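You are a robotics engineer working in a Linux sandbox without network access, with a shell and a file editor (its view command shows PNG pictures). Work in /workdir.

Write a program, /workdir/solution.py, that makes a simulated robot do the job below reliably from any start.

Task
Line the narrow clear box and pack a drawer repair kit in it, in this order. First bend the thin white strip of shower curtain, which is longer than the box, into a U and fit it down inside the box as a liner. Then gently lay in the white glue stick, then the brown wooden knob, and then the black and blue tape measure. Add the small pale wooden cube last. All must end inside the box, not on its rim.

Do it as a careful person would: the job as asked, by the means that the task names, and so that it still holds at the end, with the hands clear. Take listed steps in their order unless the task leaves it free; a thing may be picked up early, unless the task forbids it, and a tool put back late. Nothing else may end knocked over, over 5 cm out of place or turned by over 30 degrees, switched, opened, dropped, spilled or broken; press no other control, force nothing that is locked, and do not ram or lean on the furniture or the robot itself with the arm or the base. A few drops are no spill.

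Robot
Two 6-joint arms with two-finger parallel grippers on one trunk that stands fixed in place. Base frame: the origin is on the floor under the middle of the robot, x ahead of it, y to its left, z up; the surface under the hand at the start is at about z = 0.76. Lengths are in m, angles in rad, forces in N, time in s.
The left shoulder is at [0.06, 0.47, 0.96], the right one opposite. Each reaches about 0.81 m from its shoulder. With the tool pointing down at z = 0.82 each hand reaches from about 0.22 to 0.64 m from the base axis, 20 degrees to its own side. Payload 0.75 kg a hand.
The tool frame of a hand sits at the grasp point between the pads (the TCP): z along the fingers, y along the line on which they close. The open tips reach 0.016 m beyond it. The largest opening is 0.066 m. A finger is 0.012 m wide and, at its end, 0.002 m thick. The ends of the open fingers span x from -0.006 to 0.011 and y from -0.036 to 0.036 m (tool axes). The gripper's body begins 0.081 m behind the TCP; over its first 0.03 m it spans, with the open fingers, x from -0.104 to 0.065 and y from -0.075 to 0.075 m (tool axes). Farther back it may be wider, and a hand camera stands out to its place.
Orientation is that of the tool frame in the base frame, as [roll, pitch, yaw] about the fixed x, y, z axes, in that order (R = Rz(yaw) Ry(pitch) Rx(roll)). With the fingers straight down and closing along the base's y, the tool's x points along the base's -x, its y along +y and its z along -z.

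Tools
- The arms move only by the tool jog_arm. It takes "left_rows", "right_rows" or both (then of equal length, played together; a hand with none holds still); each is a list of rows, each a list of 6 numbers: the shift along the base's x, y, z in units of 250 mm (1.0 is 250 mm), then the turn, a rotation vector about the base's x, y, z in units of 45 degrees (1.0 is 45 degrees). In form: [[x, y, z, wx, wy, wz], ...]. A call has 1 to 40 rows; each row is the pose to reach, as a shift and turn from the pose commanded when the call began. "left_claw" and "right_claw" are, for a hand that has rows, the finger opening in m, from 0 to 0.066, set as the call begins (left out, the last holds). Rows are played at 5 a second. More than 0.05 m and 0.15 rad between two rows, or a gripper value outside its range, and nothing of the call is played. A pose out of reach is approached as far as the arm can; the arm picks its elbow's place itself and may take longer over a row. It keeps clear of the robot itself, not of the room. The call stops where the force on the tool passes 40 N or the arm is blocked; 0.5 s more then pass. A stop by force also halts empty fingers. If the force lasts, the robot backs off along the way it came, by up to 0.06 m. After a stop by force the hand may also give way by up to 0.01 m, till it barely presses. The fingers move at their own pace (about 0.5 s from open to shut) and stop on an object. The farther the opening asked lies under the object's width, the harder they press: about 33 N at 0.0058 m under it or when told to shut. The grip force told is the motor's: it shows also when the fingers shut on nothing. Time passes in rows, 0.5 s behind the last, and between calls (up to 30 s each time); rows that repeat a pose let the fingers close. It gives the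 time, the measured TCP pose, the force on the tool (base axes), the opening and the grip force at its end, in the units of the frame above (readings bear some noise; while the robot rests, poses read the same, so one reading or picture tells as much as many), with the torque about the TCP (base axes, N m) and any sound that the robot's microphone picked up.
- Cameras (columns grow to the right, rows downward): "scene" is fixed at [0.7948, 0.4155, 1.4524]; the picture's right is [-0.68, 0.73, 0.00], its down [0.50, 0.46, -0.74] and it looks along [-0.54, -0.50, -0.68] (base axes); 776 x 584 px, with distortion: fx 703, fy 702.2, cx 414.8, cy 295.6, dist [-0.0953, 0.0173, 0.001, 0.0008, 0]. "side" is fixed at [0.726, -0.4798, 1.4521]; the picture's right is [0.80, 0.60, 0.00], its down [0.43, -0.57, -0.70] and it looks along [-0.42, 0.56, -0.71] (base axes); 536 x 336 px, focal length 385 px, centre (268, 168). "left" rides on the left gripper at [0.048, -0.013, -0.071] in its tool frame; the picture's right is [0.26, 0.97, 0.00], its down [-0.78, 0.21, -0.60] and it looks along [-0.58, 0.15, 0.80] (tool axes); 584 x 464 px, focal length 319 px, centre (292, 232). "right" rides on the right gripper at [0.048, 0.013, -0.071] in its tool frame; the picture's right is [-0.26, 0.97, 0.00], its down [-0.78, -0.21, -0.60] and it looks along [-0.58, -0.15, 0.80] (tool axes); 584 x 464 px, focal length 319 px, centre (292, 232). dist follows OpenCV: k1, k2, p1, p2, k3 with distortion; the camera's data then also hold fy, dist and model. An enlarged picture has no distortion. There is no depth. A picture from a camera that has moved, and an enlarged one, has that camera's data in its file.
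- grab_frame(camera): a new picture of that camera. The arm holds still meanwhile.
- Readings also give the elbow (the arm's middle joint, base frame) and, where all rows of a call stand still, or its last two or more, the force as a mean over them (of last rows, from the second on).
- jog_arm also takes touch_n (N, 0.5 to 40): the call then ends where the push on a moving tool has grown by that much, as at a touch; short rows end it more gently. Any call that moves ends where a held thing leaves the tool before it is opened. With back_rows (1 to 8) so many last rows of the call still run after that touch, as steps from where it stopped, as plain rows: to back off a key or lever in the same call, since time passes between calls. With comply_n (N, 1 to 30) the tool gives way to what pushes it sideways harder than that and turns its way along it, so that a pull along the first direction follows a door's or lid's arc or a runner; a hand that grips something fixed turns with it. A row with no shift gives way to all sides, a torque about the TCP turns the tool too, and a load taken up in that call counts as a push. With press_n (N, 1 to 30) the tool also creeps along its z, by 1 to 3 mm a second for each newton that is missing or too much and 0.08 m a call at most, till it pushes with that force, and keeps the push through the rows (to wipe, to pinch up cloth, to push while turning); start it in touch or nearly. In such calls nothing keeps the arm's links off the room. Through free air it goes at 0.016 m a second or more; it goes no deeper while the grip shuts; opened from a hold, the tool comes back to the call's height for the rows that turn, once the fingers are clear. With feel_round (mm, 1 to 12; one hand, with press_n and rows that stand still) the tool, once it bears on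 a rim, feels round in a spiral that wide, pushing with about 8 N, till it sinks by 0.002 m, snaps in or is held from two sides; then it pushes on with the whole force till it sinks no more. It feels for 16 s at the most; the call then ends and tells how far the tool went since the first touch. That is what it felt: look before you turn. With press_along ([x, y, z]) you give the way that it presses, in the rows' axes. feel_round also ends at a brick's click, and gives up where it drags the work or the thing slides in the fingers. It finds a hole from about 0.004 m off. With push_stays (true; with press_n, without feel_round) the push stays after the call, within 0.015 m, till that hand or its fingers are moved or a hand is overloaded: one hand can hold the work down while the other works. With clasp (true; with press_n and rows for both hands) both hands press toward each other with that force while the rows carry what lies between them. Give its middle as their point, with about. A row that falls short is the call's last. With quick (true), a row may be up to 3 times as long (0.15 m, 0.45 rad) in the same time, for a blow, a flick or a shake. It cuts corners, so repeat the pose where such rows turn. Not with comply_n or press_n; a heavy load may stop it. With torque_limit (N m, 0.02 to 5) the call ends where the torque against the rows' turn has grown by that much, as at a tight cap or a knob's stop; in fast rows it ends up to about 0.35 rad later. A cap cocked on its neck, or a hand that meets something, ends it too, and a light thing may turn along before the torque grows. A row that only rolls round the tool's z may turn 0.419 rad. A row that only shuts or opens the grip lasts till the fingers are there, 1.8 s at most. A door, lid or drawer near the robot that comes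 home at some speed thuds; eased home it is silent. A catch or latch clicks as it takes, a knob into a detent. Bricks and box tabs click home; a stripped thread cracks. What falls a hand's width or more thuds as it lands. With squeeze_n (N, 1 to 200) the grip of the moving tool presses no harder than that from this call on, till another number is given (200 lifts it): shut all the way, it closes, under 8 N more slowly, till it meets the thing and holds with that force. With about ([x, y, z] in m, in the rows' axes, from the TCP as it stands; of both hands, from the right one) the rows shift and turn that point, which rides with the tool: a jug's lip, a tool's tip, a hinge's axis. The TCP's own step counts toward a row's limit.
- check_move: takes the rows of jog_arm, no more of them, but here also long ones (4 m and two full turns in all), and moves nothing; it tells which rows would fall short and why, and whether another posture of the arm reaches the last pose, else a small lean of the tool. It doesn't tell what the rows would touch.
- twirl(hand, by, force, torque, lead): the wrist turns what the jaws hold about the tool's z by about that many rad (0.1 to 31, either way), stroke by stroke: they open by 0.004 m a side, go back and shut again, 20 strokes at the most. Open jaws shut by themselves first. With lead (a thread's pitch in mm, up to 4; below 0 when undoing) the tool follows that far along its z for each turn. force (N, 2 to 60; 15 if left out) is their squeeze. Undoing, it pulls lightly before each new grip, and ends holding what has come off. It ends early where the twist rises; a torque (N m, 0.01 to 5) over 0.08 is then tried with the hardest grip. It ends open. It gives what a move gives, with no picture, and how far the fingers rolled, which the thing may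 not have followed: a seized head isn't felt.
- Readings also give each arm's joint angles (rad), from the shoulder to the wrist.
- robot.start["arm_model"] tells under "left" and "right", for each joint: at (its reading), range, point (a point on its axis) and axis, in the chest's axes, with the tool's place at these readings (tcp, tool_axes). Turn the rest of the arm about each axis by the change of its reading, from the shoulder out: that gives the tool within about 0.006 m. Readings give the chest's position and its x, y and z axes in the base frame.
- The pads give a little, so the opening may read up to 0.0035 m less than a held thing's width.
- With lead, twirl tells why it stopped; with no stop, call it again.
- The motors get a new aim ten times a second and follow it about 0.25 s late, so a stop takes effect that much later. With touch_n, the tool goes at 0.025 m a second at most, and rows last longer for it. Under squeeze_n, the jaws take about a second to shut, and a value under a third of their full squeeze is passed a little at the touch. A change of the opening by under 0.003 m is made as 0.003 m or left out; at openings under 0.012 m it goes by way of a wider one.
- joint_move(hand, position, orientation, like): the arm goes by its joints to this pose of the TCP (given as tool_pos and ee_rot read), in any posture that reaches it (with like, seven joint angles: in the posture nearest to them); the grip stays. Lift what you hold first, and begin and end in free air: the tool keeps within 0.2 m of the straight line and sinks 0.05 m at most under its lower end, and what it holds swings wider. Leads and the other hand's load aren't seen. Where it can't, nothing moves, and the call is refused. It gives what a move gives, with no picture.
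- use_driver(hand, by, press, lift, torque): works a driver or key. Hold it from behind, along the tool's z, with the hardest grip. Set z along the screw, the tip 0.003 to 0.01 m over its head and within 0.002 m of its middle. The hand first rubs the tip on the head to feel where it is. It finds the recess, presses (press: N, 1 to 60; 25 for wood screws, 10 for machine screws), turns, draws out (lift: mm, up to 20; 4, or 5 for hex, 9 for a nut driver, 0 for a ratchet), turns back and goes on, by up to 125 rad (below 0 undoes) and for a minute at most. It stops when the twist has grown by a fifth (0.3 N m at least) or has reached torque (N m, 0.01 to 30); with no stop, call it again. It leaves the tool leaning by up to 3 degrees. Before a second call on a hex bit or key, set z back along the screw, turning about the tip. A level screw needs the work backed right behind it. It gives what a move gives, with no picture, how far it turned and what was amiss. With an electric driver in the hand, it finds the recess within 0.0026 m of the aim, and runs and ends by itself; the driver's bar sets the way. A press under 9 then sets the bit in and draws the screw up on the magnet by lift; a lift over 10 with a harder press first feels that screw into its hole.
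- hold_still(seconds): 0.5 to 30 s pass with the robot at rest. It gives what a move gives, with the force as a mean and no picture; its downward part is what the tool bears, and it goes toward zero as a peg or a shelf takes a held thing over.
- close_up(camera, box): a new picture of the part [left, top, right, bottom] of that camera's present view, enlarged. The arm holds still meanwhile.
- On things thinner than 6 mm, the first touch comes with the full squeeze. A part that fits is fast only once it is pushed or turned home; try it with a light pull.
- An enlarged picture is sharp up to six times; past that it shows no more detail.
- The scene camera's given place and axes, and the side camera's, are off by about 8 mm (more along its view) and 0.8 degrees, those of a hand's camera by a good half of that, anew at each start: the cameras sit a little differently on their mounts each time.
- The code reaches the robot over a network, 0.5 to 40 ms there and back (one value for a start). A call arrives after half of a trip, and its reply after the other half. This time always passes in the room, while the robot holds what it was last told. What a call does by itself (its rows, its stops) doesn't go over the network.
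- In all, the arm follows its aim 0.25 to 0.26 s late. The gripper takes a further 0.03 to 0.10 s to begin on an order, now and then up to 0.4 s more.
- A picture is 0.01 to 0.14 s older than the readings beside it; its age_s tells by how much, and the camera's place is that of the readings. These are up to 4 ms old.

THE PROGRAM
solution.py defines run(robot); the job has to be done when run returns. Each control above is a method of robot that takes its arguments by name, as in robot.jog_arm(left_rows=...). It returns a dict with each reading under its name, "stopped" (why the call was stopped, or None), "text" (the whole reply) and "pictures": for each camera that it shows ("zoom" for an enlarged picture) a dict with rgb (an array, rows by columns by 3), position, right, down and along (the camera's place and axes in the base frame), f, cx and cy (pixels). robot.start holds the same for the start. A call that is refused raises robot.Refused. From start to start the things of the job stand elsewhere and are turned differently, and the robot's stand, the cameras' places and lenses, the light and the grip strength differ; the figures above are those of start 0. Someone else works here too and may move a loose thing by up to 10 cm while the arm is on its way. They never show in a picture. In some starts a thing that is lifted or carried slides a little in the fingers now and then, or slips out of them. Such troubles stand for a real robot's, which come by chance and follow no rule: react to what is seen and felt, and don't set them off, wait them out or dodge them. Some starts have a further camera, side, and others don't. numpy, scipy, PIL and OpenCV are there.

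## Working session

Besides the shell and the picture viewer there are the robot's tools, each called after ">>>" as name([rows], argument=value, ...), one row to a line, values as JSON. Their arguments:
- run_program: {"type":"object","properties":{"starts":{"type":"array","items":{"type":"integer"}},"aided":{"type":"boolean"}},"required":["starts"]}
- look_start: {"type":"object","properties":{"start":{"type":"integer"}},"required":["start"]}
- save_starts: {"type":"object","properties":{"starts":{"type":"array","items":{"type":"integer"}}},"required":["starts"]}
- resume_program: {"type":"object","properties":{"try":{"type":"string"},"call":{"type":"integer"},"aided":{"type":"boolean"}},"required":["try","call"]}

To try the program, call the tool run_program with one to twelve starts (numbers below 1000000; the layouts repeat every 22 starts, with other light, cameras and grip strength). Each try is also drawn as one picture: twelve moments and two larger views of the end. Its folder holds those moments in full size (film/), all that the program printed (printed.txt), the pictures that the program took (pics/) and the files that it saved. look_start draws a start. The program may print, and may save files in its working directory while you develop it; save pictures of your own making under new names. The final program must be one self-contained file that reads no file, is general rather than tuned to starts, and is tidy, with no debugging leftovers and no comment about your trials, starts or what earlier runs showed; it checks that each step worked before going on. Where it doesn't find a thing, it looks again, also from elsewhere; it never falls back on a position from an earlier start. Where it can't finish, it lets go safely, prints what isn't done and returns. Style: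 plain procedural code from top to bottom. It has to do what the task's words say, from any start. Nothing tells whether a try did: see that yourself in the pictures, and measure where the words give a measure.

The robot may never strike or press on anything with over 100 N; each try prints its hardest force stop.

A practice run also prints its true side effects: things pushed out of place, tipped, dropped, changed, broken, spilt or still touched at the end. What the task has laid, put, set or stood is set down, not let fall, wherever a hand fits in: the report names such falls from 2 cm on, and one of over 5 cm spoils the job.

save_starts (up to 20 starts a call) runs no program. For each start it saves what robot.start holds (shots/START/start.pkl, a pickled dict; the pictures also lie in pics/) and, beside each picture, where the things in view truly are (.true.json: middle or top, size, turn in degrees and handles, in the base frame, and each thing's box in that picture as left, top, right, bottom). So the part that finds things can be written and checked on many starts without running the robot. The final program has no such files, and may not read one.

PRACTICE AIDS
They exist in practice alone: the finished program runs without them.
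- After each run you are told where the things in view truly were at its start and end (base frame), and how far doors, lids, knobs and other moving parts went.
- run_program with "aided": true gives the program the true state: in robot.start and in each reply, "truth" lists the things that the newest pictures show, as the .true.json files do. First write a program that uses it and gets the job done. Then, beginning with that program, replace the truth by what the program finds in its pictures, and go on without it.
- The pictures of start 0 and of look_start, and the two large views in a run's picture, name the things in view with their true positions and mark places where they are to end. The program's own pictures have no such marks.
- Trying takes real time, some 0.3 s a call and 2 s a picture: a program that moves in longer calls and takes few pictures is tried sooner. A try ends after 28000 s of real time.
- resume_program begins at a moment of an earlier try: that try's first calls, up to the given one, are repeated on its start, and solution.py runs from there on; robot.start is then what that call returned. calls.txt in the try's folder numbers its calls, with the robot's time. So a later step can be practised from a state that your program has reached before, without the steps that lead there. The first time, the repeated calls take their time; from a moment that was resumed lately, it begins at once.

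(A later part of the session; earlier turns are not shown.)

View /tmp/m.png

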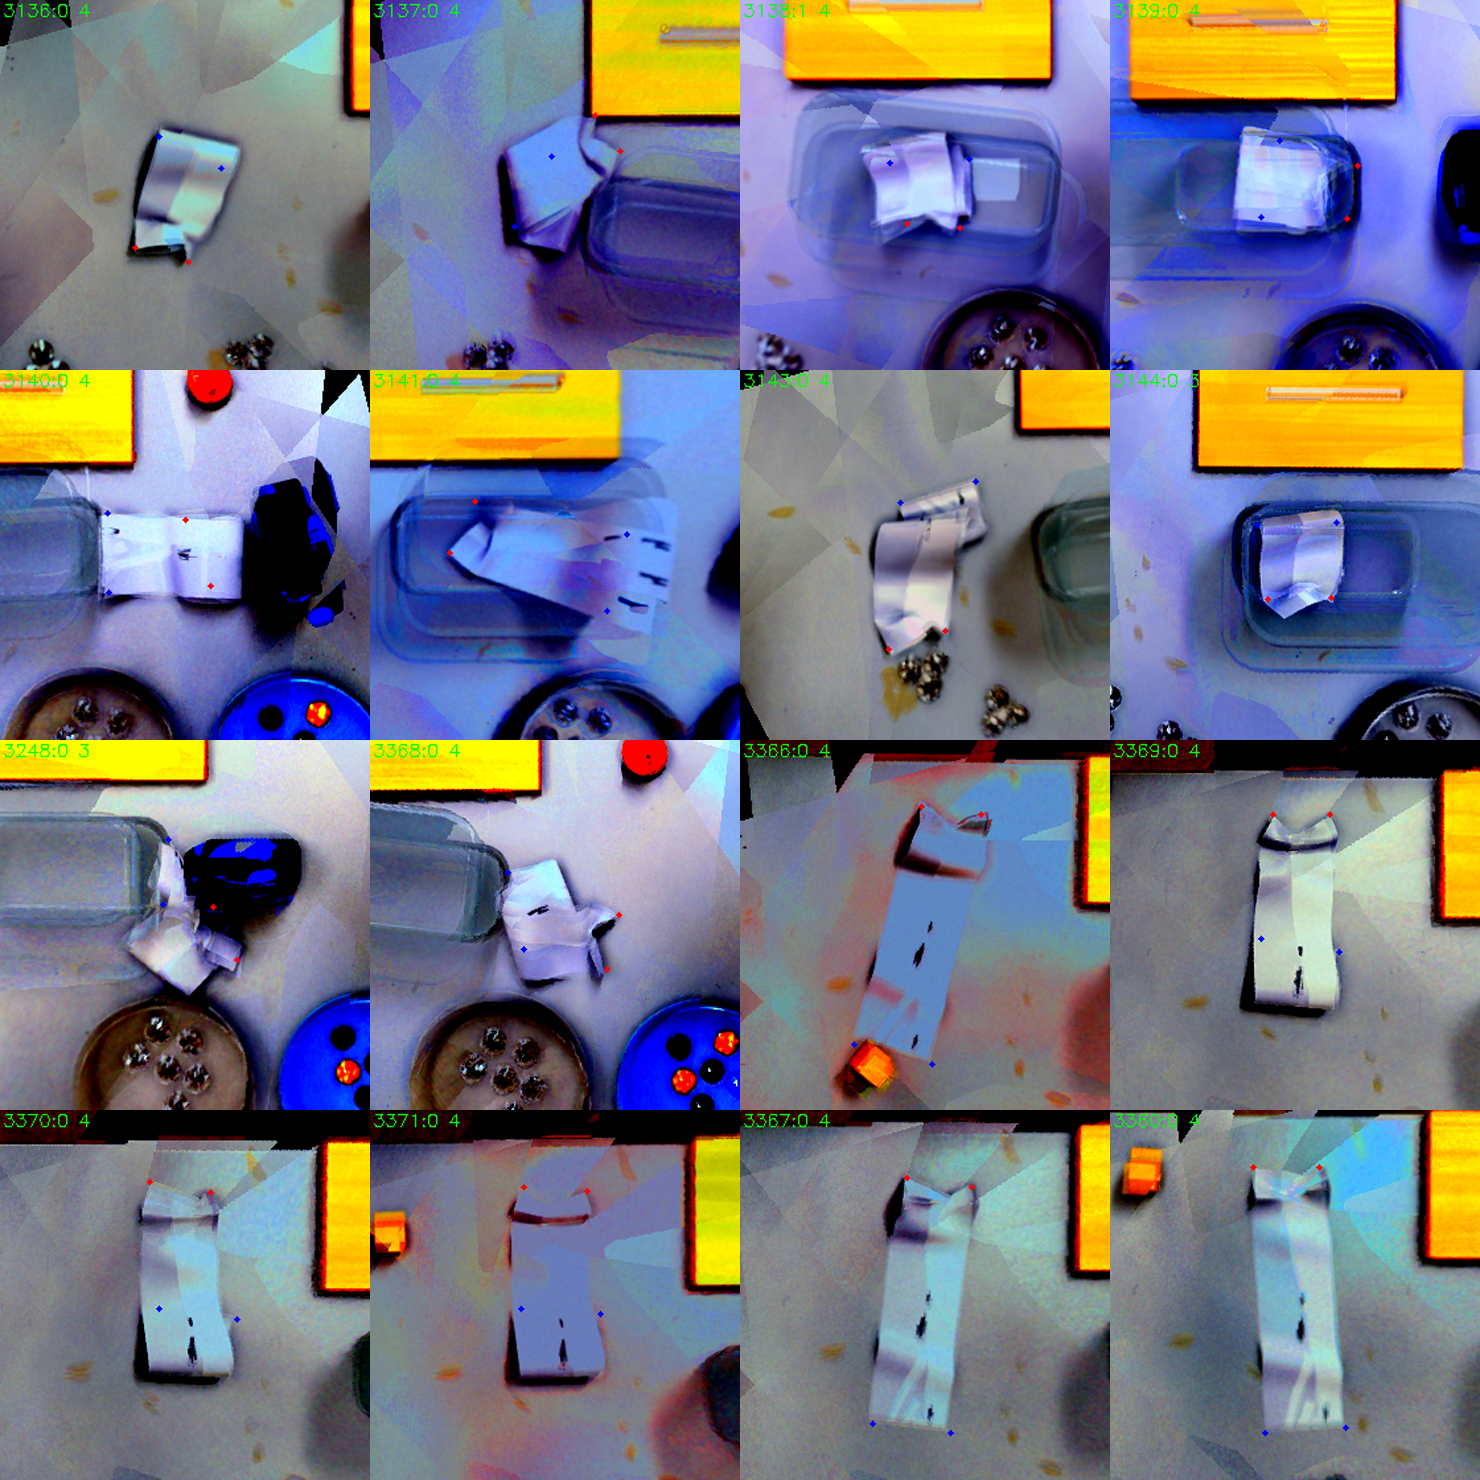

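```bash
cd /workdir && ls src dev && wc -l src/*.py && cat src/10_*.py src/20_*.py src/30_*.py
```

```text
dev:
ba0.py
ba1.py
base.py
brief.sh
crop.py
data.py
dbg.py
e1.py
e10.py
e11.py
e12.py
e13.py
e14.py
e15.py
e16.py
e17.py
e18.py
e19.py
e2.py
e20.py
e21.py
e22.py
e3.py
e4.py
e5.py
e6.py
e7.py
e8.py
e9.py
fm.py
fm2.py
fm3.py
fric.py
fric2.py
hang.py
held.py
kin.py
lay.py
lib.py
mk.sh
mont.py
ov.py
pnp.py
pnp2.py
src_v3
sub.py
t1.py
t10.py
t11.py
t12.py
t13.py
t14.py
t15.py
t16.py
t17.py
t18.py
t19.py
t2.py
t3.py
t4.py
t5.py
t6.py
t7.py
t8.py
t9.py
vv.py

src:
10_head.py
20_arm.py
30_cal.py
40_see.py
50_plan.py
60_track.py
70_liner.py
80_pack.py
   45 src/10_head.py
  143 src/20_arm.py
  173 src/30_cal.py
  231 src/40_see.py
  182 src/50_plan.py
  150 src/60_track.py
  205 src/70_liner.py
  196 src/80_pack.py
 1325 total
import itertools

import cv2
import numpy as np
from scipy import ndimage, optimize
from scipy.spatial import ConvexHull
from scipy.spatial.transform import Rotation

HANDS = ("right", "left")
SIDE = {"right": -1.0, "left": 1.0}
UP = np.array([0.0, 0.0, 1.0])
DOWN = np.diag([-1.0, 1.0, -1.0])         # fingers straight down, closing along the base's y
OPEN = 0.066
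TIP = np.array([0.0032, 0.0, 0.016])      # middle of the fingertips in the tool frame
JOINTS = [0, 1, 3, 4, 5, 6]               # the readings hold a dummy third joint
FRICTION = np.array([2.5, 8.0, 6.0, 2.0, 3.5, 2.5]) * 1e-3    # rad that a joint trails its command
STRAIN = np.array([0.0, 0.028, 0.0, 0.0, 0.0, 0.0])            # and so much more for each metre of reach

state = {}   # the robot, its last readings, the arms' models and what is known of the table


class Trouble(Exception):
    """A step that could not be done."""


def turn(vector):
    return Rotation.from_rotvec(vector).as_matrix()


def turn_of(matrix):
    return Rotation.from_matrix(matrix).as_rotvec()


def unit(v):
    return v / np.linalg.norm(v, axis=-1, keepdims=True)


def heading(yaw):
    return np.array([np.cos(yaw), np.sin(yaw), 0.0])


def upright(matrix):
    u, _, v = np.linalg.svd(matrix)
    return u @ v


# ---------------------------------------------------------------- arms

def make_arm(start, hand):
    """The arm's geometry, with no joint offsets or camera shift known yet."""
    model, chest = start["arm_model"][hand], np.array(start["chest position"])
    return dict(at=np.array(model["at"])[JOINTS], point=np.array(model["point"])[JOINTS] + chest,
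                axis=unit(np.array(model["axis"])[JOINTS]), range=np.array(model["range"])[JOINTS],
                tcp=np.array(model["tcp"]) + chest, axes=upright(np.array(model["tool_axes"]).T),
                error=np.zeros(12), play=np.zeros(6))


def forward(arm, q):
    """Place, axes and Jacobian of the tool at these joint angles."""
    R, shift, axes, points = np.eye(3), np.zeros(3), [], []
    for step, point, axis in zip(turn(arm["axis"] * (q - arm["at"])[:, None]), arm["point"], arm["axis"]):
        axes.append(R @ axis)
        points.append(R @ point + shift)
        shift, R = shift + R @ (point - step @ point), R @ step
    p, axes = R @ arm["tcp"] + shift, np.array(axes)
    return p, R @ arm["axes"], np.vstack([np.cross(axes, p - np.array(points)).T, axes.T])


def inverse(arm, p, R, q):
    """Joint angles near q that give this pose, or None."""
    for _ in range(40):
        at, axes, J = forward(arm, q)
        miss = np.r_[p - at, turn_of(R @ axes.T)]
        if np.abs(miss).max() < 2e-5:
            return q
        step = np.linalg.solve(J.T @ J + 1e-5 * np.eye(6), J.T @ miss)
        q = q + step * min(1.0, 0.4 / np.abs(step).max())
        q[2] = max(q[2], 0.1)
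    return None


def read_joints(hand):
    """The joint angles as the motors read them, refined by the finer reading of the tool's pose."""
    reply = state["reply"]
    q = np.array(reply[hand + "_joint angles"])[JOINTS]
    R = Rotation.from_euler("xyz", reply[hand + "_ee_rot"]).as_matrix()
    at, axes, J = forward(state[hand], q)
    miss = np.r_[(np.array(reply[hand + "_tool_pos"]) - at) * 10, turn_of(R @ axes.T)]
    J = J * np.array([10, 10, 10, 1, 1, 1])[:, None]
    return q + np.linalg.solve(J.T @ J + np.eye(6), J.T @ miss)


def tool_pose(hand):
    """Where the tool truly is."""
    return forward(state[hand], read_joints(hand) + state[hand]["error"][:6])[:2]


def gap(hand):
    return state["reply"][hand + "_finger_gap"]


def posture(hand, p, R, near=None, elbow=0.5):
    """The readings that put the tool truly at this pose, or None where that is at the edge of the arm's reach."""
    arm = state[hand]
    if near is None:
        out = p - arm["point"][0]
        yaw = np.arctan2(R[1, 1], R[0, 1]) - np.pi / 2
        swing = -SIDE[hand] * np.arctan2(out[1], out[0])
        roll = swing + SIDE[hand] * yaw
        near = np.array([swing, 0.3, 1.4, 0.0, 1.4, np.arctan2(np.sin(roll), np.cos(roll))])
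    q = inverse(arm, p, R, near + arm["error"][:6])
    if q is None:
        return None
    q = q - arm["error"][:6]
    inside = np.all(q > arm["range"][:, 0] + 0.08) and np.all(q < arm["range"][:, 1] - 0.08)
    return q if inside and q[2] > elbow else None


def play(hand, path, claw=None, pressing=False, **options):
    """Run through these joint readings, each joint led by as much as its friction makes it trail."""
    arm = state[hand]
    for first in range(0, len(path), 30):
        q = before = read_joints(hand)
        origin, axes, _ = forward(arm, q + arm["play"])
        lead, rows = arm["play"], [np.zeros(6)]
        for target in path[first:first + 30]:
            most = FRICTION + STRAIN * np.linalg.norm((forward(arm, target)[0] - arm["point"][0])[:2])
            lead = np.clip(lead + 8 * (target - q), -most, most)
            q = target
            p, R, _ = forward(arm, q + lead)
            row = np.r_[p - origin, turn_of(R @ axes.T)]
            step = row - rows[-1]
            parts = int(max(np.linalg.norm(step[:3]) / 0.048, np.linalg.norm(step[3:]) / 0.145)) + 1
            rows += [row - step * k / parts for k in range(parts - 1, -1, -1)]
        call = {hand + "_rows": (np.array(rows[1:41]) / np.repeat([0.25, np.pi / 4], 3)).tolist(), **options}
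        if claw is not None:
            call[hand + "_claw"] = float(claw)
        reply = state["reply"] = state["robot"].jog_arm(**call)
        now = read_joints(hand)
        if reply["stopped"] or "approached as far" in reply["text"]:
            arm["play"] = np.zeros(6)
            return reply["stopped"] or "out of reach"
        arm["play"] = q + lead - now
        if not pressing:
            arm["play"] = np.where(np.abs(now - before) > 0.004, lead, np.clip(arm["play"], -most, most))
    return None


def line(hand, poses, step):
    """Joint readings along straight lines through these poses, by the joints where a line leaves the reach."""
    q, (p0, R0), path = read_joints(hand), tool_pose(hand), []
    for p1, R1 in poses:
        w = turn_of(R1 @ R0.T)
        count = int(max(np.linalg.norm(p1 - p0) / step, np.linalg.norm(w) / (4 * step))) + 1
        part = [q]
        for k in np.arange(1, count + 1) / count:
            part.append(posture(hand, p0 + k * (p1 - p0), turn(k * w) @ R0, part[-1], elbow=0.4))
            if part[-1] is None or np.abs(part[-1] - part[-2]).max() > 0.5:
                end = posture(hand, p1, R1, elbow=0.4)
                if end is None:
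                    raise Trouble("a place is out of the %s arm's reach" % hand)
                part = list(np.linspace(q, end, max(count, int(np.abs(end - q).max() / 0.08) + 1) + 1))
                break
        path += part[1:]
        q, p0, R0 = path[-1], p1, R1
    return path


def move(hand, p, R, step=0.03, within=None, **options):
    """Move straight to a pose and, if asked, correct it till it is that near. Returns why it stopped, or None."""
    stopped = play(hand, line(hand, [(p, R)], step), **options)
    before = np.inf
    for _ in range(4 if within else 0):
        at, axes = tool_pose(hand)
        miss = max(np.linalg.norm(p - at), 0.1 * np.linalg.norm(turn_of(R @ axes.T)))
        if stopped or miss < within or at[2] - p[2] > max(0.003, 0.7 * before):     # something holds it up
            break
        stopped, before = play(hand, line(hand, [(p, R)], step)), miss
    return stopped


def grip(hand, opening, rows=3, **options):
    """Set the fingers while the arm keeps its command."""
    call = {hand + "_rows": [[0.0] * 6] * rows, hand + "_claw": float(opening)}
    before = read_joints(hand)
    state["reply"] = state["robot"].jog_arm(**call, **options)
    state[hand]["play"] = state[hand]["play"] + before - read_joints(hand)


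# ---------------------------------------------------------------- cameras

def camera_axes(picture):
    return upright(np.array([picture["right"], picture["down"], picture["along"]]).T)


def place_camera(view, error):
    """True place and axes of a hand's camera, given the joint offsets and the camera's shift on its mount."""
    p, R, _ = forward(state[view["hand"]], view["q"] + error[:6])
    return p + R @ (view["mount"] + error[6:9]), R @ turn(error[9:]) @ view["mount_axes"]


def take_picture(hand):
    """A picture of the hand's camera, with the camera's true pose."""
    robot = state["robot"]
    state["reply"] = robot.hold_still(seconds=0.5)
    picture = robot.grab_frame(camera=hand)["pictures"][hand]
    q = read_joints(hand)
    p, R, _ = forward(state[hand], q)
    view = dict(hand=hand, q=q, gap=gap(hand), rgb=np.asarray(picture["rgb"]), f=picture["f"],
                centre=np.array([picture["cx"], picture["cy"]]) - 0.5,
                mount=(np.array(picture["position"]) - p) @ R, mount_axes=R.T @ camera_axes(picture))
    view["C"], view["R"] = place_camera(view, state[hand]["error"])
    return view


def project(view, points):
    local = (points - view["C"]) @ view["R"]
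    return local[..., :2] / np.maximum(local[..., 2:], 1e-3) * view["f"] + view["centre"]


def sight(view, pixels):
    """The directions of these pixels in the camera's own axes."""
    flat = (pixels - view["centre"]) / view["f"]
    return unit(np.concatenate([flat, np.ones_like(flat[..., :1])], axis=-1))


def back_project(view, pixels, height):
    ray = sight(view, pixels) @ view["R"].T
    return view["C"] + ray * (height - view["C"][2]) / np.minimum(ray[..., 2:], -1e-3)


def find_fingertips(views):
    """The open fingers' outline in a hand's pictures, and the pixel in the middle of each fingertip's edge."""
    bright = np.percentile([view["rgb"].max(axis=2) for view in views], 75, axis=0).astype(np.float32)
    level = 0.5 * (np.percentile(bright, 5) + np.percentile(bright, 70))
    fine = cv2.resize(bright, None, fx=4, fy=4, interpolation=cv2.INTER_CUBIC) < level
    edges = []
    for outline in cv2.findContours(fine.astype(np.uint8), cv2.RETR_EXTERNAL, cv2.CHAIN_APPROX_NONE)[0]:
        corners = (cv2.approxPolyDP(outline, 5, True)[:, 0] + 0.5) / 4 - 0.5
        edges += zip(corners, np.roll(corners, 1, axis=0))
    edges = np.array(edges)
    ends = back_project(dict(views[0], C=views[0]["mount"] * [1, 1, -1], R=views[0]["mount_axes"] * [[1], [1], [-1]]),
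                        edges, -TIP[2])[..., :2]
    tips = []
    for side in (-1, 1):
        miss = (np.linalg.norm(np.abs(ends[:, 0] - ends[:, 1]) - [0.01, 0], axis=1)
                + 0.25 * np.linalg.norm(ends.mean(axis=1) - [TIP[0], side * OPEN / 2], axis=1))
        if miss.min() < 0.006:
            tips.append((TIP + [0, side * views[0]["gap"] / 2, 0], edges[miss.argmin()].mean(axis=0)))
    return bright < level, tips


def find_features(view, fingers):
    free = cv2.dilate(fingers.astype(np.uint8), np.ones((11, 11), np.uint8)) == 0
    sift = cv2.SIFT_create(1000, contrastThreshold=0.008, edgeThreshold=8, enable_precise_upscale=True)
    points, words = sift.detectAndCompute(cv2.cvtColor(view["rgb"], cv2.COLOR_RGB2GRAY), free.astype(np.uint8))
    if len(points) < 2:
        return np.eye(3), np.eye(3, 128, dtype=np.float32), np.ones(3)
    return (sight(view, np.array([point.pt for point in points])), np.sqrt(words / words.sum(axis=1, keepdims=True)),
            np.array([max(1.0, point.size / 4) for point in points]))


def match_features(views, features, slack):
    """Like features of two pictures whose rays meet, to within slack (rad), at about the table's level."""
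    matches = []
    for a, b in itertools.combinations(range(len(views)), 2):
        base = views[b]["C"] - views[a]["C"]
        if np.linalg.norm(base) < 0.02:
            continue
        likeness = features[a][1] @ features[b][1].T
        i, j = np.arange(len(likeness)), likeness.argmax(axis=1)
        best, mutual = likeness[i, j], likeness.argmax(axis=0)[j] == i
        likeness[i, j] = 0
        keep = mutual & (1 - best < 0.7 * (1 - likeness.max(axis=1)))
        i, j = i[keep], j[keep]
        ray_a, ray_b = features[a][0][i] @ views[a]["R"].T, features[b][0][j] @ views[b]["R"].T
        point, miss = meet(views[a]["C"], ray_a, views[b]["C"], ray_b)
        keep = (np.abs(miss) < slack) & (np.abs(point[:, 2] - 0.8) < 0.1 + 2 * slack)
        if keep.sum() >= 5:
            matches += [(a, b, *features[a][0][k], *features[b][0][m], max(features[a][2][k], features[b][2][m]))
                        for k, m in zip(i[keep], j[keep])]
    return np.array(matches).reshape(-1, 9)


def meet(from_a, ray_a, from_b, ray_b):
    """Where pairs of rays come nearest, and the angle by which they miss each other."""
    base, normal = from_b - from_a, np.cross(ray_a, ray_b)
    reach = (np.cross(base, ray_b) * normal).sum(axis=1) / ((normal ** 2).sum(axis=1) + 1e-12)
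    lever = np.hypot(np.linalg.norm(np.cross(base, ray_a), axis=1), np.linalg.norm(np.cross(base, ray_b), axis=1))
    return from_a + reach[:, None] * ray_a, (normal * base).sum(axis=1) / (lever + 1e-9)


def calibrate(views):
    """Fit both arms' joint offsets and camera mounts so that the pictures agree; then measure the table's level."""
    spread = np.tile([0.02, 0.01, 0.01, 0.05, 0.05, 0.08] + [0.005] * 3 + [0.01] * 3, 2)
    sample, fingers, tips = {}, {}, {}
    for hand in HANDS:
        own = [view for view in views if view["hand"] == hand]
        sample[hand] = own[0]
        fingers[hand], tips[hand] = find_fingertips(own)
    features = [find_features(view, fingers[view["hand"]]) for view in views]

    def crossings(errors, matches):
        for view in views:
            view["C"], view["R"] = place_camera(view, errors.reshape(2, 12)[HANDS.index(view["hand"])])
        C, R = np.array([view["C"] for view in views]), np.array([view["R"] for view in views])
        a, b = matches[:, :2].T.astype(int)
        return meet(C[a], np.einsum("nij,nj->ni", R[a], matches[:, 2:5]),
                    C[b], np.einsum("nij,nj->ni", R[b], matches[:, 5:8]))

    def misses(errors, matches, scale):
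        miss = crossings(errors, matches)[1] * views[0]["f"] / matches[:, 8] / scale
        parts = [np.sign(miss) * np.sqrt(np.log1p(miss ** 2)), errors / spread]
        for hand, error in zip(HANDS, errors.reshape(2, 12)):
            own = dict(sample[hand], C=sample[hand]["mount"] + error[6:9], R=turn(error[9:]) @ sample[hand]["mount_axes"])
            parts += [project(own, tip) - pixel for tip, pixel in tips[hand]]
        return np.concatenate(parts)

    errors = np.concatenate([state[hand]["error"] for hand in HANDS])
    for slack, scales in ((0.1, (8, 3, 1)), (0.01, (0.7,))):
        matches = match_features(views, features, slack)
        if len(matches) < 100:
            return False
        for scale in scales:
            errors = optimize.least_squares(misses, errors, x_scale=spread, args=(matches, scale), max_nfev=12).x
        points, miss = crossings(errors, matches)
    for hand, error in zip(HANDS, errors.reshape(2, 12)):
        state[hand]["error"] = error
    good = np.abs(miss) * views[0]["f"] < 0.7
    levels = np.arange(0.74, 0.78, 0.0002)
    counts = np.exp(-0.5 * ((points[good, 2] - levels[:, None]) / 0.001) ** 2).sum(axis=1)
    state["table"] = levels[counts.argmax()]
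    return good.sum() > 300


SURVEY = [   # for the right hand, mirrored for the left: x, y, z, lean sideways, lean forward, yaw
    (0.30, -0.12, 1.08, 0.0, 0.0, 0.0), (0.27, -0.04, 1.04, 0.15, 0.15, 0.15), (0.33, -0.02, 0.97, 0.45, -0.1, -0.2),
    (0.36, -0.06, 0.94, 0.3, -0.45, 0.1), (0.38, -0.10, 0.98, 0.0, 0.1, 0.7), (0.40, -0.16, 1.00, -0.2, 0.2, 1.2),
    (0.35, -0.22, 0.95, -0.3, 0.3, 0.5), (0.30, -0.24, 1.02, 0.1, 0.35, 0.0), (0.40, -0.22, 0.94, 0.4, 0.2, -0.5),
    (0.42, -0.28, 1.02, 0.1, 0.1, -1.0), (0.32, -0.34, 1.00, -0.1, -0.1, -0.3), (0.30, -0.36, 1.06, 0.0, 0.25, 0.3)]


def survey_pose(hand, x, y, z, sideways, ahead, yaw):
    mirror = -SIDE[hand]
    return np.array([x, mirror * y, z]), turn([mirror * sideways, 0, 0]) @ turn([0, ahead, 0]) @ turn(mirror * yaw * UP) @ DOWN


def park(hand):
    move(hand, *survey_pose(hand, *SURVEY[-1]))


def survey():
    """Look over the table from many sides with each hand in turn."""
    views = []
    park("left")
    for hand in HANDS:
        for stop in SURVEY:
            move(hand, *survey_pose(hand, *stop), claw=OPEN)
            views.append(take_picture(hand))
    return views
```

```bash
cd /workdir && cat src/40_*.py src/50_*.py
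```

```text
# ---------------------------------------------------------------- finding things

def ring(length, width, corner, height):
    """A level rectangle with round corners, as points all round."""
    angle = (np.repeat(np.arange(4), 7) + np.tile(np.linspace(0, 1, 7), 4)) * np.pi / 2
    centre = np.repeat([[1, 1], [-1, 1], [-1, -1], [1, -1]], 7, axis=0) * [length / 2 - corner, width / 2 - corner]
    return np.c_[centre + corner * np.c_[np.cos(angle), np.sin(angle)], np.full(28, height)]


def disc(radius, height):
    return ring(2 * radius, 2 * radius, radius, height)


RIM, FLOOR, BOARD = 0.061, 0.0045, 0.009    # over the table
SHAPES = {    # points whose hull is the thing at rest: x along it, z up from what it lies on
    "box": np.vstack([ring(0.162, 0.090, 0.025, 0.0565), ring(0.161, 0.089, 0.025, 0.0595)]),
    "strip": ring(0.208, 0.060, 0.0, 0.001),
    "folded strip": ring(0.08, 0.060, 0.0, 0.004),
    "stick": np.vstack([disc(0.0055, end)[:, ::-1] for end in (-0.05, 0.05)]) + 0.0055 * UP,
    "knob": np.vstack([disc(0.010, 0.0), disc(0.0155, 0.004), disc(0.016, 0.010), disc(0.011, 0.027)]),
    "tape": np.vstack([np.vstack([disc(0.0345, side * 0.0145)[:, [0, 2, 1]], disc(0.026, side * 0.018)[:, [0, 2, 1]],
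                                  [[-0.0355, side * 0.0145, -0.032], [0.0355, side * 0.0145, -0.032]]])
                       for side in (-1, 1)]).clip([-1, -1, -0.032]) + 0.032 * UP,
    "cube": np.vstack([ring(0.022, 0.022, 0.0, 0.0), ring(0.022, 0.022, 0.0, 0.024)])}
STRIPS = ("strip", "folded strip")
FALLEN = dict(knob=turn([0, 1.83, 0]), tape=turn([np.pi / 2, 0, 0]))      # how these lie when they have toppled
STEP = dict(zip(SHAPES, (0.03, 0.05, 0.05, 0.1, 0.4, 0.4, 0.4)))          # a plain edge in each thing's cue
CLEAR = dict(zip(SHAPES, (0.7, 0.5, 0.42, 0.58, 0.45, 0.45, 0.5)))        # share of the outline that has to show


def finger(side, opening):
    """Points whose hull is one finger, in the tool frame."""
    levels = ((0.0, -0.002, 0.009, 0.002), (0.052, -0.021, 0.018, 0.024), (0.075, -0.030, 0.027, 0.028))
    return np.array([(x, side * (opening / 2 + y), TIP[2] - up)
                     for up, back, front, thick in levels for x in (back, front) for y in (0.0, thick)])


def hide(view, points, margin=5):
    """Mark the part of a picture that the hull of these points covers."""
    points = points[(points - view["C"]) @ view["R"][:, 2] > 0.005]
    if len(points) > 2:
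        outline = cv2.convexHull(project(view, points).clip(-8000, 8000).astype(np.int32))
        cv2.fillConvexPoly(view["free"], outline, 0.0)
        cv2.polylines(view["free"], [outline], True, 0.0, 2 * margin)


def prepare(view):
    """Add a picture's colours relative to the table's, its glare, and what its own fingers leave free."""
    p, R, _ = forward(state[view["hand"]], view["q"] + state[view["hand"]]["error"][:6])
    view["free"] = np.ones(view["rgb"].shape[:2], np.float32)
    for side in (-1, 1):
        hide(view, p + finger(side, view["gap"]) @ R.T)
    rgb = view["rgb"].astype(np.float32) + 8
    sample = rgb[view["free"] > 0][::7]
    sample = sample[sample.max(axis=1) > 0.6 * np.percentile(sample.max(axis=1), 90)]
    tint = np.ptp(np.log(sample), axis=1)
    view["colour"] = np.log(rgb / np.median(sample[tint <= np.percentile(tint, 20) + 0.08], axis=0)).astype(np.float32)
    view["glare"] = cv2.GaussianBlur((view["rgb"].min(axis=2) > 247).astype(np.float32), (0, 0), 1)
    return view


def cue(view, name):
    """A picture in which the thing is brighter than its surroundings."""
    red, green, blue = cv2.split(view["colour"])
    if name == "box" or name in STRIPS:
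        return (red + green + blue) / 3
    if name == "stick":
        return blue
    if name == "knob":
        like = np.minimum(red - green - 0.3, green - blue + 0.1)
    elif name == "cube":
        like = np.minimum(np.minimum(red - blue - 0.22, 0.35 - red + green), green + 1.1)
    else:
        like = np.maximum(-0.9 - np.maximum(red, green), blue - green - 0.3)
    return (0.5 + 4 * like).clip(0, 1)


def sample_at(image, pixels):
    pixels = pixels.astype(np.float32)
    return cv2.remap(image, pixels[..., 0], pixels[..., 1], cv2.INTER_LINEAR)


def smooth(image, free, sigma):
    return cv2.GaussianBlur(image * free, (0, 0), sigma) / (cv2.GaussianBlur(free, (0, 0), sigma) + 1e-6)


def silhouette(view, points, count=80):
    """Evenly spread points of the hull's outline as the camera sees it, and the outward normals in the picture."""
    order = cv2.convexHull(project(view, points).astype(np.float32), returnPoints=False)[:, 0]
    corners = points[np.r_[order, order[0]]]
    run = np.r_[0, np.linalg.norm(np.diff(corners, axis=0), axis=1).cumsum()]
    at = (np.arange(count) + 0.5) / count * run[-1]
    along = unit(np.diff(project(view, corners), axis=0)[np.searchsorted(run, at) - 1] + 1e-9)
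    return np.array([np.interp(at, run, corners[:, k]) for k in range(3)]).T, along[:, ::-1] * [1, -1]


def edge_scores(name, views, cues, p, R, shifts, turns, size):
    """How well the outline, moved in each of these ways, lies on edges of that size, and how much of it is seen;
    each for the thing's +x, +y, -x and -y side."""
    score, seen = np.zeros((2, len(shifts), 4))
    for view, image in zip(views, cues):
        points, normals = silhouette(view, p + SHAPES[name] @ R.T)
        pixels = project(view, (points - p) @ turns.transpose(0, 2, 1) + p + shifts[:, None])
        wide = np.clip(size * view["f"] / np.linalg.norm(p - view["C"]), 1.3, 12)
        image = smooth(image, view["free"], 0.6 * wide)
        ends = [pixels + wide * way for way in (-normals, normals, normals[:, ::-1] * [1, -1], normals[:, ::-1] * [-1, 1])]
        inside, outside, ahead, behind = (sample_at(image, end) for end in ends)
        free = sample_at(view["free"], ends[0]) * sample_at(view["free"], ends[1])
        step = inside - outside
        if name in STRIPS:   # white on a table that is white with glare can't show
            free = free * (1 - sample_at(view["glare"], ends[1]))
        if name == "box":    # the clear rim shows as a step either way or as a thin dark line
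            step = np.maximum(np.abs(step), 2 * (inside + outside - 2 * sample_at(image, pixels)))
        step = np.sign(step) * np.maximum(np.abs(step) - np.abs(ahead - behind), 0)
        local = ((points - p) @ R)[:, :2] / SHAPES[name][:, :2].max(axis=0)
        sides = np.eye(4)[np.c_[local, -local].argmax(axis=1)] / len(points)
        score += (free * np.tanh(step / STEP[name])) @ sides
        seen += free @ sides
    return score, seen


def fit(name, views, p, R, span=0.012, ways=None):
    """Slide and turn a thing's outline onto its edges in the pictures.

    The ways are twists (shift, turn); left out, it moves as on a table. The result holds the pose, how clear the
    edges are (0 to 1) in all and on each side, and how many outlines' worth of them were in view."""
    if ways is None:
        ways = np.eye(6)[[0, 1] if name == "knob" and abs(R[2, 2]) > 0.9 else [0, 1, 5]]
    ways = ways * np.repeat([1.0, 0.7 / np.linalg.norm(SHAPES[name][:, :2], axis=1).max()], 3)
    grid = np.array(list(itertools.product((0, -1, 1, -2, 2, -3, 3)[:7 if len(ways) < 4 else 5], repeat=len(ways)))) @ ways
    views = [view for view in views if sample_at(view["free"], project(view, p + SHAPES[name] @ R.T)[None]).mean() > 0.1]
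    cues = [cue(view, name) for view in views]
    for size in np.geomspace(span / 3, {"strip": 0.0008, "folded strip": 0.002}.get(name, 0.0002), 5):
        shifts, turns = size * grid[:, :3], turn(size * grid[:, 3:])
        score, seen = edge_scores(name, views, cues, p, R, shifts, turns, size * 0.7)
        best = np.argmax(score.sum(axis=1) - 0.002 * np.linalg.norm(grid[:, :3], axis=1))
        p, R = p + shifts[best], turns[best] @ R
    score, seen = score[best], seen[best]
    return dict(p=p, R=R, clear=score.sum() / (seen.sum() + 0.05), sides=score / (seen + 0.03), seen=seen.sum())


def candidates(name, views, low, high, level, lie, count=4):
    """The likeliest poses of a thing that lies in this way, at this level, within a rectangle of the table."""
    cell = 0.002
    points = SHAPES[name] @ lie.T
    foot = np.r_[points[:, :2].mean(axis=0), points[:, 2].min() - SHAPES[name][:, 2].min()]
    points = points - foot
    places = np.stack(np.meshgrid(*(np.arange(a - 0.11, b + 0.11, cell) for a, b in zip(low, high)),
                                  [level + points[:, 2].mean()], indexing="ij"), axis=-1)[:, :, 0]
    total, weight = np.zeros((2,) + places.shape[:2], np.float32)
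    for view in views:
        pixels = project(view, places)
        free = cv2.erode(sample_at(view["free"], pixels), np.ones((3, 3)))
        flat = sample_at(smooth(cue(view, name), view["free"], 0.8), pixels)
        if name == "box":
            flat = np.tanh(np.hypot(*np.gradient(flat)) / (0.5 * STEP[name]))
        elif name == "stick" or name in STRIPS:
            flat = np.tanh((flat - smooth(flat, free, 3)) / (0.3 * STEP[name]))
        total += flat * free
        weight += free
    total /= weight + 0.3
    best, yaws = np.full((2,) + total.shape, -np.inf)
    reach = int(np.linalg.norm(points[:, :2], axis=1).max() / cell) + 10
    for yaw in np.arange(0, np.pi if lie[2, 2] > 0.9 else 2 * np.pi, 4.0 / (reach - 10)):
        corners = (points @ turn(yaw * UP).T)[:, 1::-1] / cell + reach
        shape = np.zeros((2 * reach + 1,) * 2, np.float32)
        cv2.fillConvexPoly(shape, cv2.convexHull((16 * corners).astype(np.int32)), 1.0, shift=4)
        if name == "box":
            shape = np.hypot(*np.gradient(cv2.GaussianBlur(shape, (0, 0), 1)))
        shape -= cv2.GaussianBlur(shape, (0, 0), 4)
        across = np.tensordot(heading(yaw + np.pi / 2)[:2], np.indices(shape.shape) - reach, 1)
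        score = np.minimum(*(cv2.filter2D(total, -1, shape * (side * across > 0)) for side in (-1, 1)))
        best, yaws = np.maximum(best, score), np.where(score > best, yaw, yaws)
    inside = np.all((places[..., :2] >= low) & (places[..., :2] <= high), axis=-1)
    peaks = np.argwhere(inside & (best == ndimage.maximum_filter(best, 9)))
    peaks = peaks[np.argsort(-best[tuple(peaks.T)])[:count]]
    return [(np.r_[places[i, j, :2], level] - turn(yaws[i, j] * UP) @ foot, turn(yaws[i, j] * UP) @ lie) for i, j in peaks]


def middle(name, thing):
    return thing["p"] + thing["R"] @ SHAPES[name].mean(axis=0)


def over_box(point):
    box = state["things"].get("box")
    return box is not None and np.all(np.abs((point - box["p"]) @ box["R"])[:2] < [0.07, 0.035])


def settle(name, views, found):
    """Fit a thing anew at the level of what it lies on: the box's floor, the wooden board or the table."""
    points = found["p"] + SHAPES[name] @ found["R"].T
    centre, level = middle(name, found), state["table"]
    if name == "box" or name in STRIPS:
        return found
    if over_box(centre):
        level += FLOOR
    else:
        around = points + 0.008 * unit((points - centre) * [1, 1, 0] + 1e-9)
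        around[:, 2] = level + BOARD
        pixels = [project(view, around)[None] for view in views]
        wood = [sample_at(cue(view, "cube"), each) - 0.5 for view, each in zip(views, pixels)]
        level += BOARD * (np.sum(wood * np.array([sample_at(view["free"], each) for view, each in zip(views, pixels)])) > 0)
    rise = level - points[:, 2].min()
    return fit(name, views, found["p"] + rise * UP, found["R"]) if abs(rise) > 0.001 else found


def shows(name, found, share=1.0):
    return found["clear"] > share * CLEAR[name] and found["seen"] > 0.2


def whole(name, found):
    """Whether a long thing's ends show as well as its edges: plain straight edges are to be seen all over."""
    ends, edges = found["sides"][::2], found["sides"][1::2]
    return min(*edges, ends.min() if name == "stick" else ends.max()) > 0.25 or name not in (*STRIPS, "stick")


def merit(found):
    return found["clear"] * found["seen"] / (found["seen"] + 0.3)


def find(name, views, low=(0.2, -0.56), high=(0.6, 0.46)):
    """The thing's pose within a rectangle of the table, or None where these pictures don't show it."""
    levels = state["table"] + np.array([0.0, BOARD] if name == "stick" else [0.0])
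    lies = [np.eye(3), FALLEN[name]] if name in FALLEN else [np.eye(3)]
    fits = [fit(name, views, p, R) for level in levels for lie in lies
            for p, R in candidates(name, views, low, high, level, lie)]
    fits = [settle(name, views, found) for found in fits if found["clear"] > 0.8 * CLEAR[name]]
    fits = [found for found in fits if shows(name, found) and whole(name, found) and found["seen"] > 1.2]
    return max(fits, key=merit, default=None)


# ---------------------------------------------------------------- planning grips

LEANS = (0.15, 0.3, 0.0, 0.45, -0.15, 0.6, -0.3, 0.75, -0.45, -0.6)
GRIPS = {   # width in the fingers, opening on the way to it, the grip's height on the thing and depth in the fingers
    "stick": dict(width=0.010, opening=0.030, height=0.0055, depth=0.003, yaw=0.0, leans=LEANS),
    "knob": dict(width=0.021, opening=0.043, height=0.026, depth=0.009, yaw=0.0, leans=LEANS),
    "tape": dict(width=0.032, opening=0.056, height=0.045, depth=0.017, yaw=0.0, leans=LEANS),
    "cube": dict(width=0.022, opening=0.044, height=0.015, depth=0.009, yaw=0.0, leans=LEANS),
    "fallen knob": dict(width=0.021, opening=0.046, height=0.024, depth=0.006, yaw=0.0, leans=(-1.83, -1.6, -2.05)),
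    "fallen tape": dict(width=0.058, opening=OPEN, height=0.057, depth=0.005, yaw=np.pi / 2, leans=(0.9, -0.9, 1.05, -1.05))}
TURNS = dict(stick=2, knob=24, tape=2, cube=4)      # the kit in its order, and how many turns of each look alike
RELEASE = 0.007     # the fingers open by this much to let go
TRAVEL = 0.13       # height of the fingertips over the table on their way
BODY = [((-0.025, -0.075, -0.078), (0.025, 0.075, -0.078)), ((0.02, -0.035, -0.073), (0.058, 0.035, -0.073)),
        ((0.065, -0.035, -0.11), (0.065, 0.035, -0.083)), ((-0.098, -0.023, -0.089), (-0.02, 0.023, -0.089)),
        ((-0.118, -0.023, -0.13), (-0.118, 0.023, -0.11))]      # faces of the rail, the camera and the housing
FACES = {name: np.unique(ConvexHull(points).equations.round(5), axis=0) for name, points in dict(
    {name: SHAPES[name] for name in TURNS}, box=np.vstack([ring(0.162, 0.090, 0.024, RIM), ring(0.162, 0.090, 0.024, 0.0)]),
    hollow=np.vstack([ring(0.131, 0.058, 0.014, -0.01), ring(0.160, 0.092, 0.023, 2 * RIM - FLOOR)])).items()}


def hand_points(opening):
    """Points all over the hand, in the tool frame."""
    parts = [np.mgrid[tuple(slice(a, b + 1e-6, (b - a) / np.ceil((b - a) / 0.008) if b > a else 1)
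                            for a, b in zip(*face))].reshape(3, -1).T for face in BODY]
    for side in (-1, 1):
        tip, knee, root = finger(side, opening).reshape(3, 4, 3)
        parts += [np.linspace(tip, knee, 16).reshape(-1, 3), np.linspace(knee, root, 6).reshape(-1, 3)]
    return np.vstack(parts)


def clearance(points, things):
    """For each set of points, how near it comes to these things (up to 0.012 m)."""
    room = np.full(points.shape[:-1], 0.012)
    for name, thing in things.items():
        if name in FACES:
            local = (points - thing["p"]) @ thing["R"]
            near = np.all(np.abs(local) < np.abs(SHAPES[name]).max(axis=0) + 0.012, axis=-1)
            local = np.c_[local[near], np.ones(near.sum())]
            away = (local @ FACES[name].T).max(axis=1)
            if name == "box":
                away = np.maximum(away, -(local @ FACES["hollow"].T).max(axis=1))
            room[near] = np.minimum(room[near], away)
    return room.min(axis=-1)


def tool_axes(yaw, lean=0.0):
    """Fingers down, with the camera's side toward this heading and the hand leaning that way."""
    return turn(yaw * UP) @ turn([0, lean, 0]) @ np.diag([1.0, -1.0, -1.0])


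def make_hold(style, lean):
    """A way to hold a thing: the tool's pose in the thing's own frame, and the fingers' opening on it."""
    R = tool_axes(style["yaw"], lean)
    p = style["height"] * UP - R @ (TIP - style["depth"] * UP)
    p[2] = max(p[2], 0.002 + 0.006 * abs(np.sin(lean)) - (R @ TIP)[2])
    return dict(p=p, R=R, width=style["width"])


def grip_pose(hold, thing):
    """The tool's pose when it holds a thing that has this pose."""
    return thing["p"] + thing["R"] @ hold["p"], thing["R"] @ hold["R"]


def way_out(R):
    """The steepest way up that leaves a thing between the fingers untouched."""
    return unit(UP - R[:, 1] * R[2, 1])


def raised(p, R, height=TRAVEL):
    """This place of the tool, lifted till the fingertips are at least that high over the table."""
    return p + UP * max(0.0, state["table"] + height - (p + R @ TIP)[2])


def strain(hand, p, R):
    """A cost for how far a pose stretches or twists the arm; endless out of reach."""
    if np.linalg.norm(p - 0.2 * R[:, 2] - state[hand]["point"][1]) > 0.605:
        return np.inf
    q = posture(hand, p, R)
    return np.inf if q is None else (max(0.0, 1.0 - q[2]) / 0.25) ** 2 + (q[5] / 2.2) ** 4


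def best_grip(hand, name, hold, choices, opening, things):
    """Of these poses of a thing, the one at which the hand has the most room and ease; and its cost."""
    others = {each: thing for each, thing in things.items() if each != name}
    poses = [grip_pose(hold, choice) for choice in choices]
    shell = hand_points(opening)
    points = np.array([p + shell @ R.T for p, R in poses])
    ways = np.array([way_out(R) for _, R in poses])[:, None]
    room = np.min([clearance(points + rise * ways, others) for rise in (0.0, 0.02, 0.04)], axis=0)
    over = points[..., 2] - state["table"] + np.where(shell[:, 2] < -0.06, -0.008, 0.006)
    room = np.minimum(room, over.min(axis=1))
    costs = np.where(room < -0.002, np.inf, (np.maximum(0.0, 0.008 - room) / 0.002) ** 2)
    costs += [choice.get("cost", 0.0) for choice in choices]
    best = dict(cost=np.inf)
    for k in np.argsort(costs):
        if costs[k] >= best["cost"]:
            break
        p, R = poses[k]
        cost = costs[k] + strain(hand, raised(p, R), R)
        if cost < best["cost"] and strain(hand, p, R) < np.inf:
            best = dict(choices[k], cost=cost, room=room[k])
    return best


def spot(name, things, layout):
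    """Where a thing is to go, in the box's frame: the stick along one wall, the knob at one end, the tape behind
    it, and the cube on the knob, as the floor is full by then."""
    end, side = layout
    if name == "stick":
        return np.array([0.0, side * 0.019, FLOOR + 0.002])
    if name == "knob":
        return np.array([end * 0.039, -side * 0.004, FLOOR])
    knob = (things["knob"]["p"] - things["box"]["p"] + SHAPES["knob"] @ things["knob"]["R"].T) @ things["box"]["R"]
    if name == "tape":
        return np.array([-end * np.clip(0.058 - end * knob[:, 0].mean(), 0.016, 0.027), -side * 0.003, FLOOR])
    return np.r_[knob[:, :2].mean(axis=0), knob[:, 2].max()]


def fallen(name, things):
    return name in FALLEN and things[name]["R"][2, 2] < 0.7


def box_goals(name, things, layout):
    """The poses in which a thing may be let go in the box."""
    rolls = dict(stick=np.arange(-0.5, 0.51, 0.1), knob=(-0.24, -0.12, 0.0, 0.12, 0.24)).get(name, (0.0,))
    turns = 24 if name == "cube" else TURNS[name]
    lie = FALLEN[name] if name == "knob" and fallen(name, things) else np.eye(3)
    box, centre = things["box"], SHAPES[name].mean(axis=0)
    place = spot(name, things, layout) + (0.001 - ((SHAPES[name] - centre) @ lie[2]).min()) * UP
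    choices = []
    for yaw, roll in itertools.product(np.arange(turns) * 2 * np.pi / turns, rolls):
        pose, rest = (dict(p=box["p"] + box["R"] @ place - R @ centre, R=R)
                      for R in (box["R"] @ turn(yaw * UP) @ turn([each, 0, 0]) @ lie for each in (roll, 0.0)))
        choices.append(dict(pose, rest=rest, cost=(roll / (0.5 if name == "stick" else 0.14)) ** 2))
    return choices


def table_goals(name, things):
    """The poses in which a toppled thing may be stood up again where it lies."""
    floor = (things[name]["p"] + SHAPES[name] @ things[name]["R"].T)[:, 2].min()
    place = np.r_[middle(name, things[name])[:2], floor + 0.002]
    return [dict(p=place, R=turn(yaw * UP)) for yaw in np.arange(16) * np.pi / 8]


def plan_take(hand, name, style, hold, things):
    thing = things[name]
    choices = [dict(p=thing["p"], R=thing["R"] @ turn(2 * np.pi * k / TURNS[name] * UP)) for k in range(TURNS[name])]
    plans = []
    for share in (1.0, 0.5):
        opening = style["width"] + share * (style["opening"] - style["width"])
        take = best_grip(hand, name, hold, choices, opening, things)
        plans.append(dict(take, opening=opening, cost=take["cost"] + 6 * (1 - share)))
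    return min(plans, key=lambda take: take["cost"])


def plan_move(name, things, goals):
    """The hand and the hold with which a thing is best brought from where it lies to one of these goals."""
    style = GRIPS["fallen " + name if fallen(name, things) else name]
    best = dict(cost=np.inf)
    for lean, hand in itertools.product(style["leans"], HANDS):
        cost, hold = ((abs(lean) - abs(style["leans"][0])) / 0.35) ** 2 + (lean < 0), make_hold(style, lean)
        if cost < best["cost"]:
            take = plan_take(hand, name, style, hold, things)
            if cost + take["cost"] < best["cost"]:
                put = best_grip(hand, name, hold, goals, hold["width"] + RELEASE, things)
                if cost + take["cost"] + put["cost"] < best["cost"]:
                    best = dict(cost=cost + take["cost"] + put["cost"], hand=hand, hold=hold, take=take, put=put)
    return best


def packing_cost(layout):
    """How awkward it would be to put the rest of the kit in, one thing after another."""
    things, total = dict(state["things"]), 0.0
    for name in TURNS:
        if name not in state["packed"]:
            total += min(plan_move(name, things, box_goals(name, things, layout))["cost"], 100.0)
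            box = things["box"]
            things[name] = dict(p=box["p"] + box["R"] @ spot(name, things, layout), R=box["R"])
    return total
```

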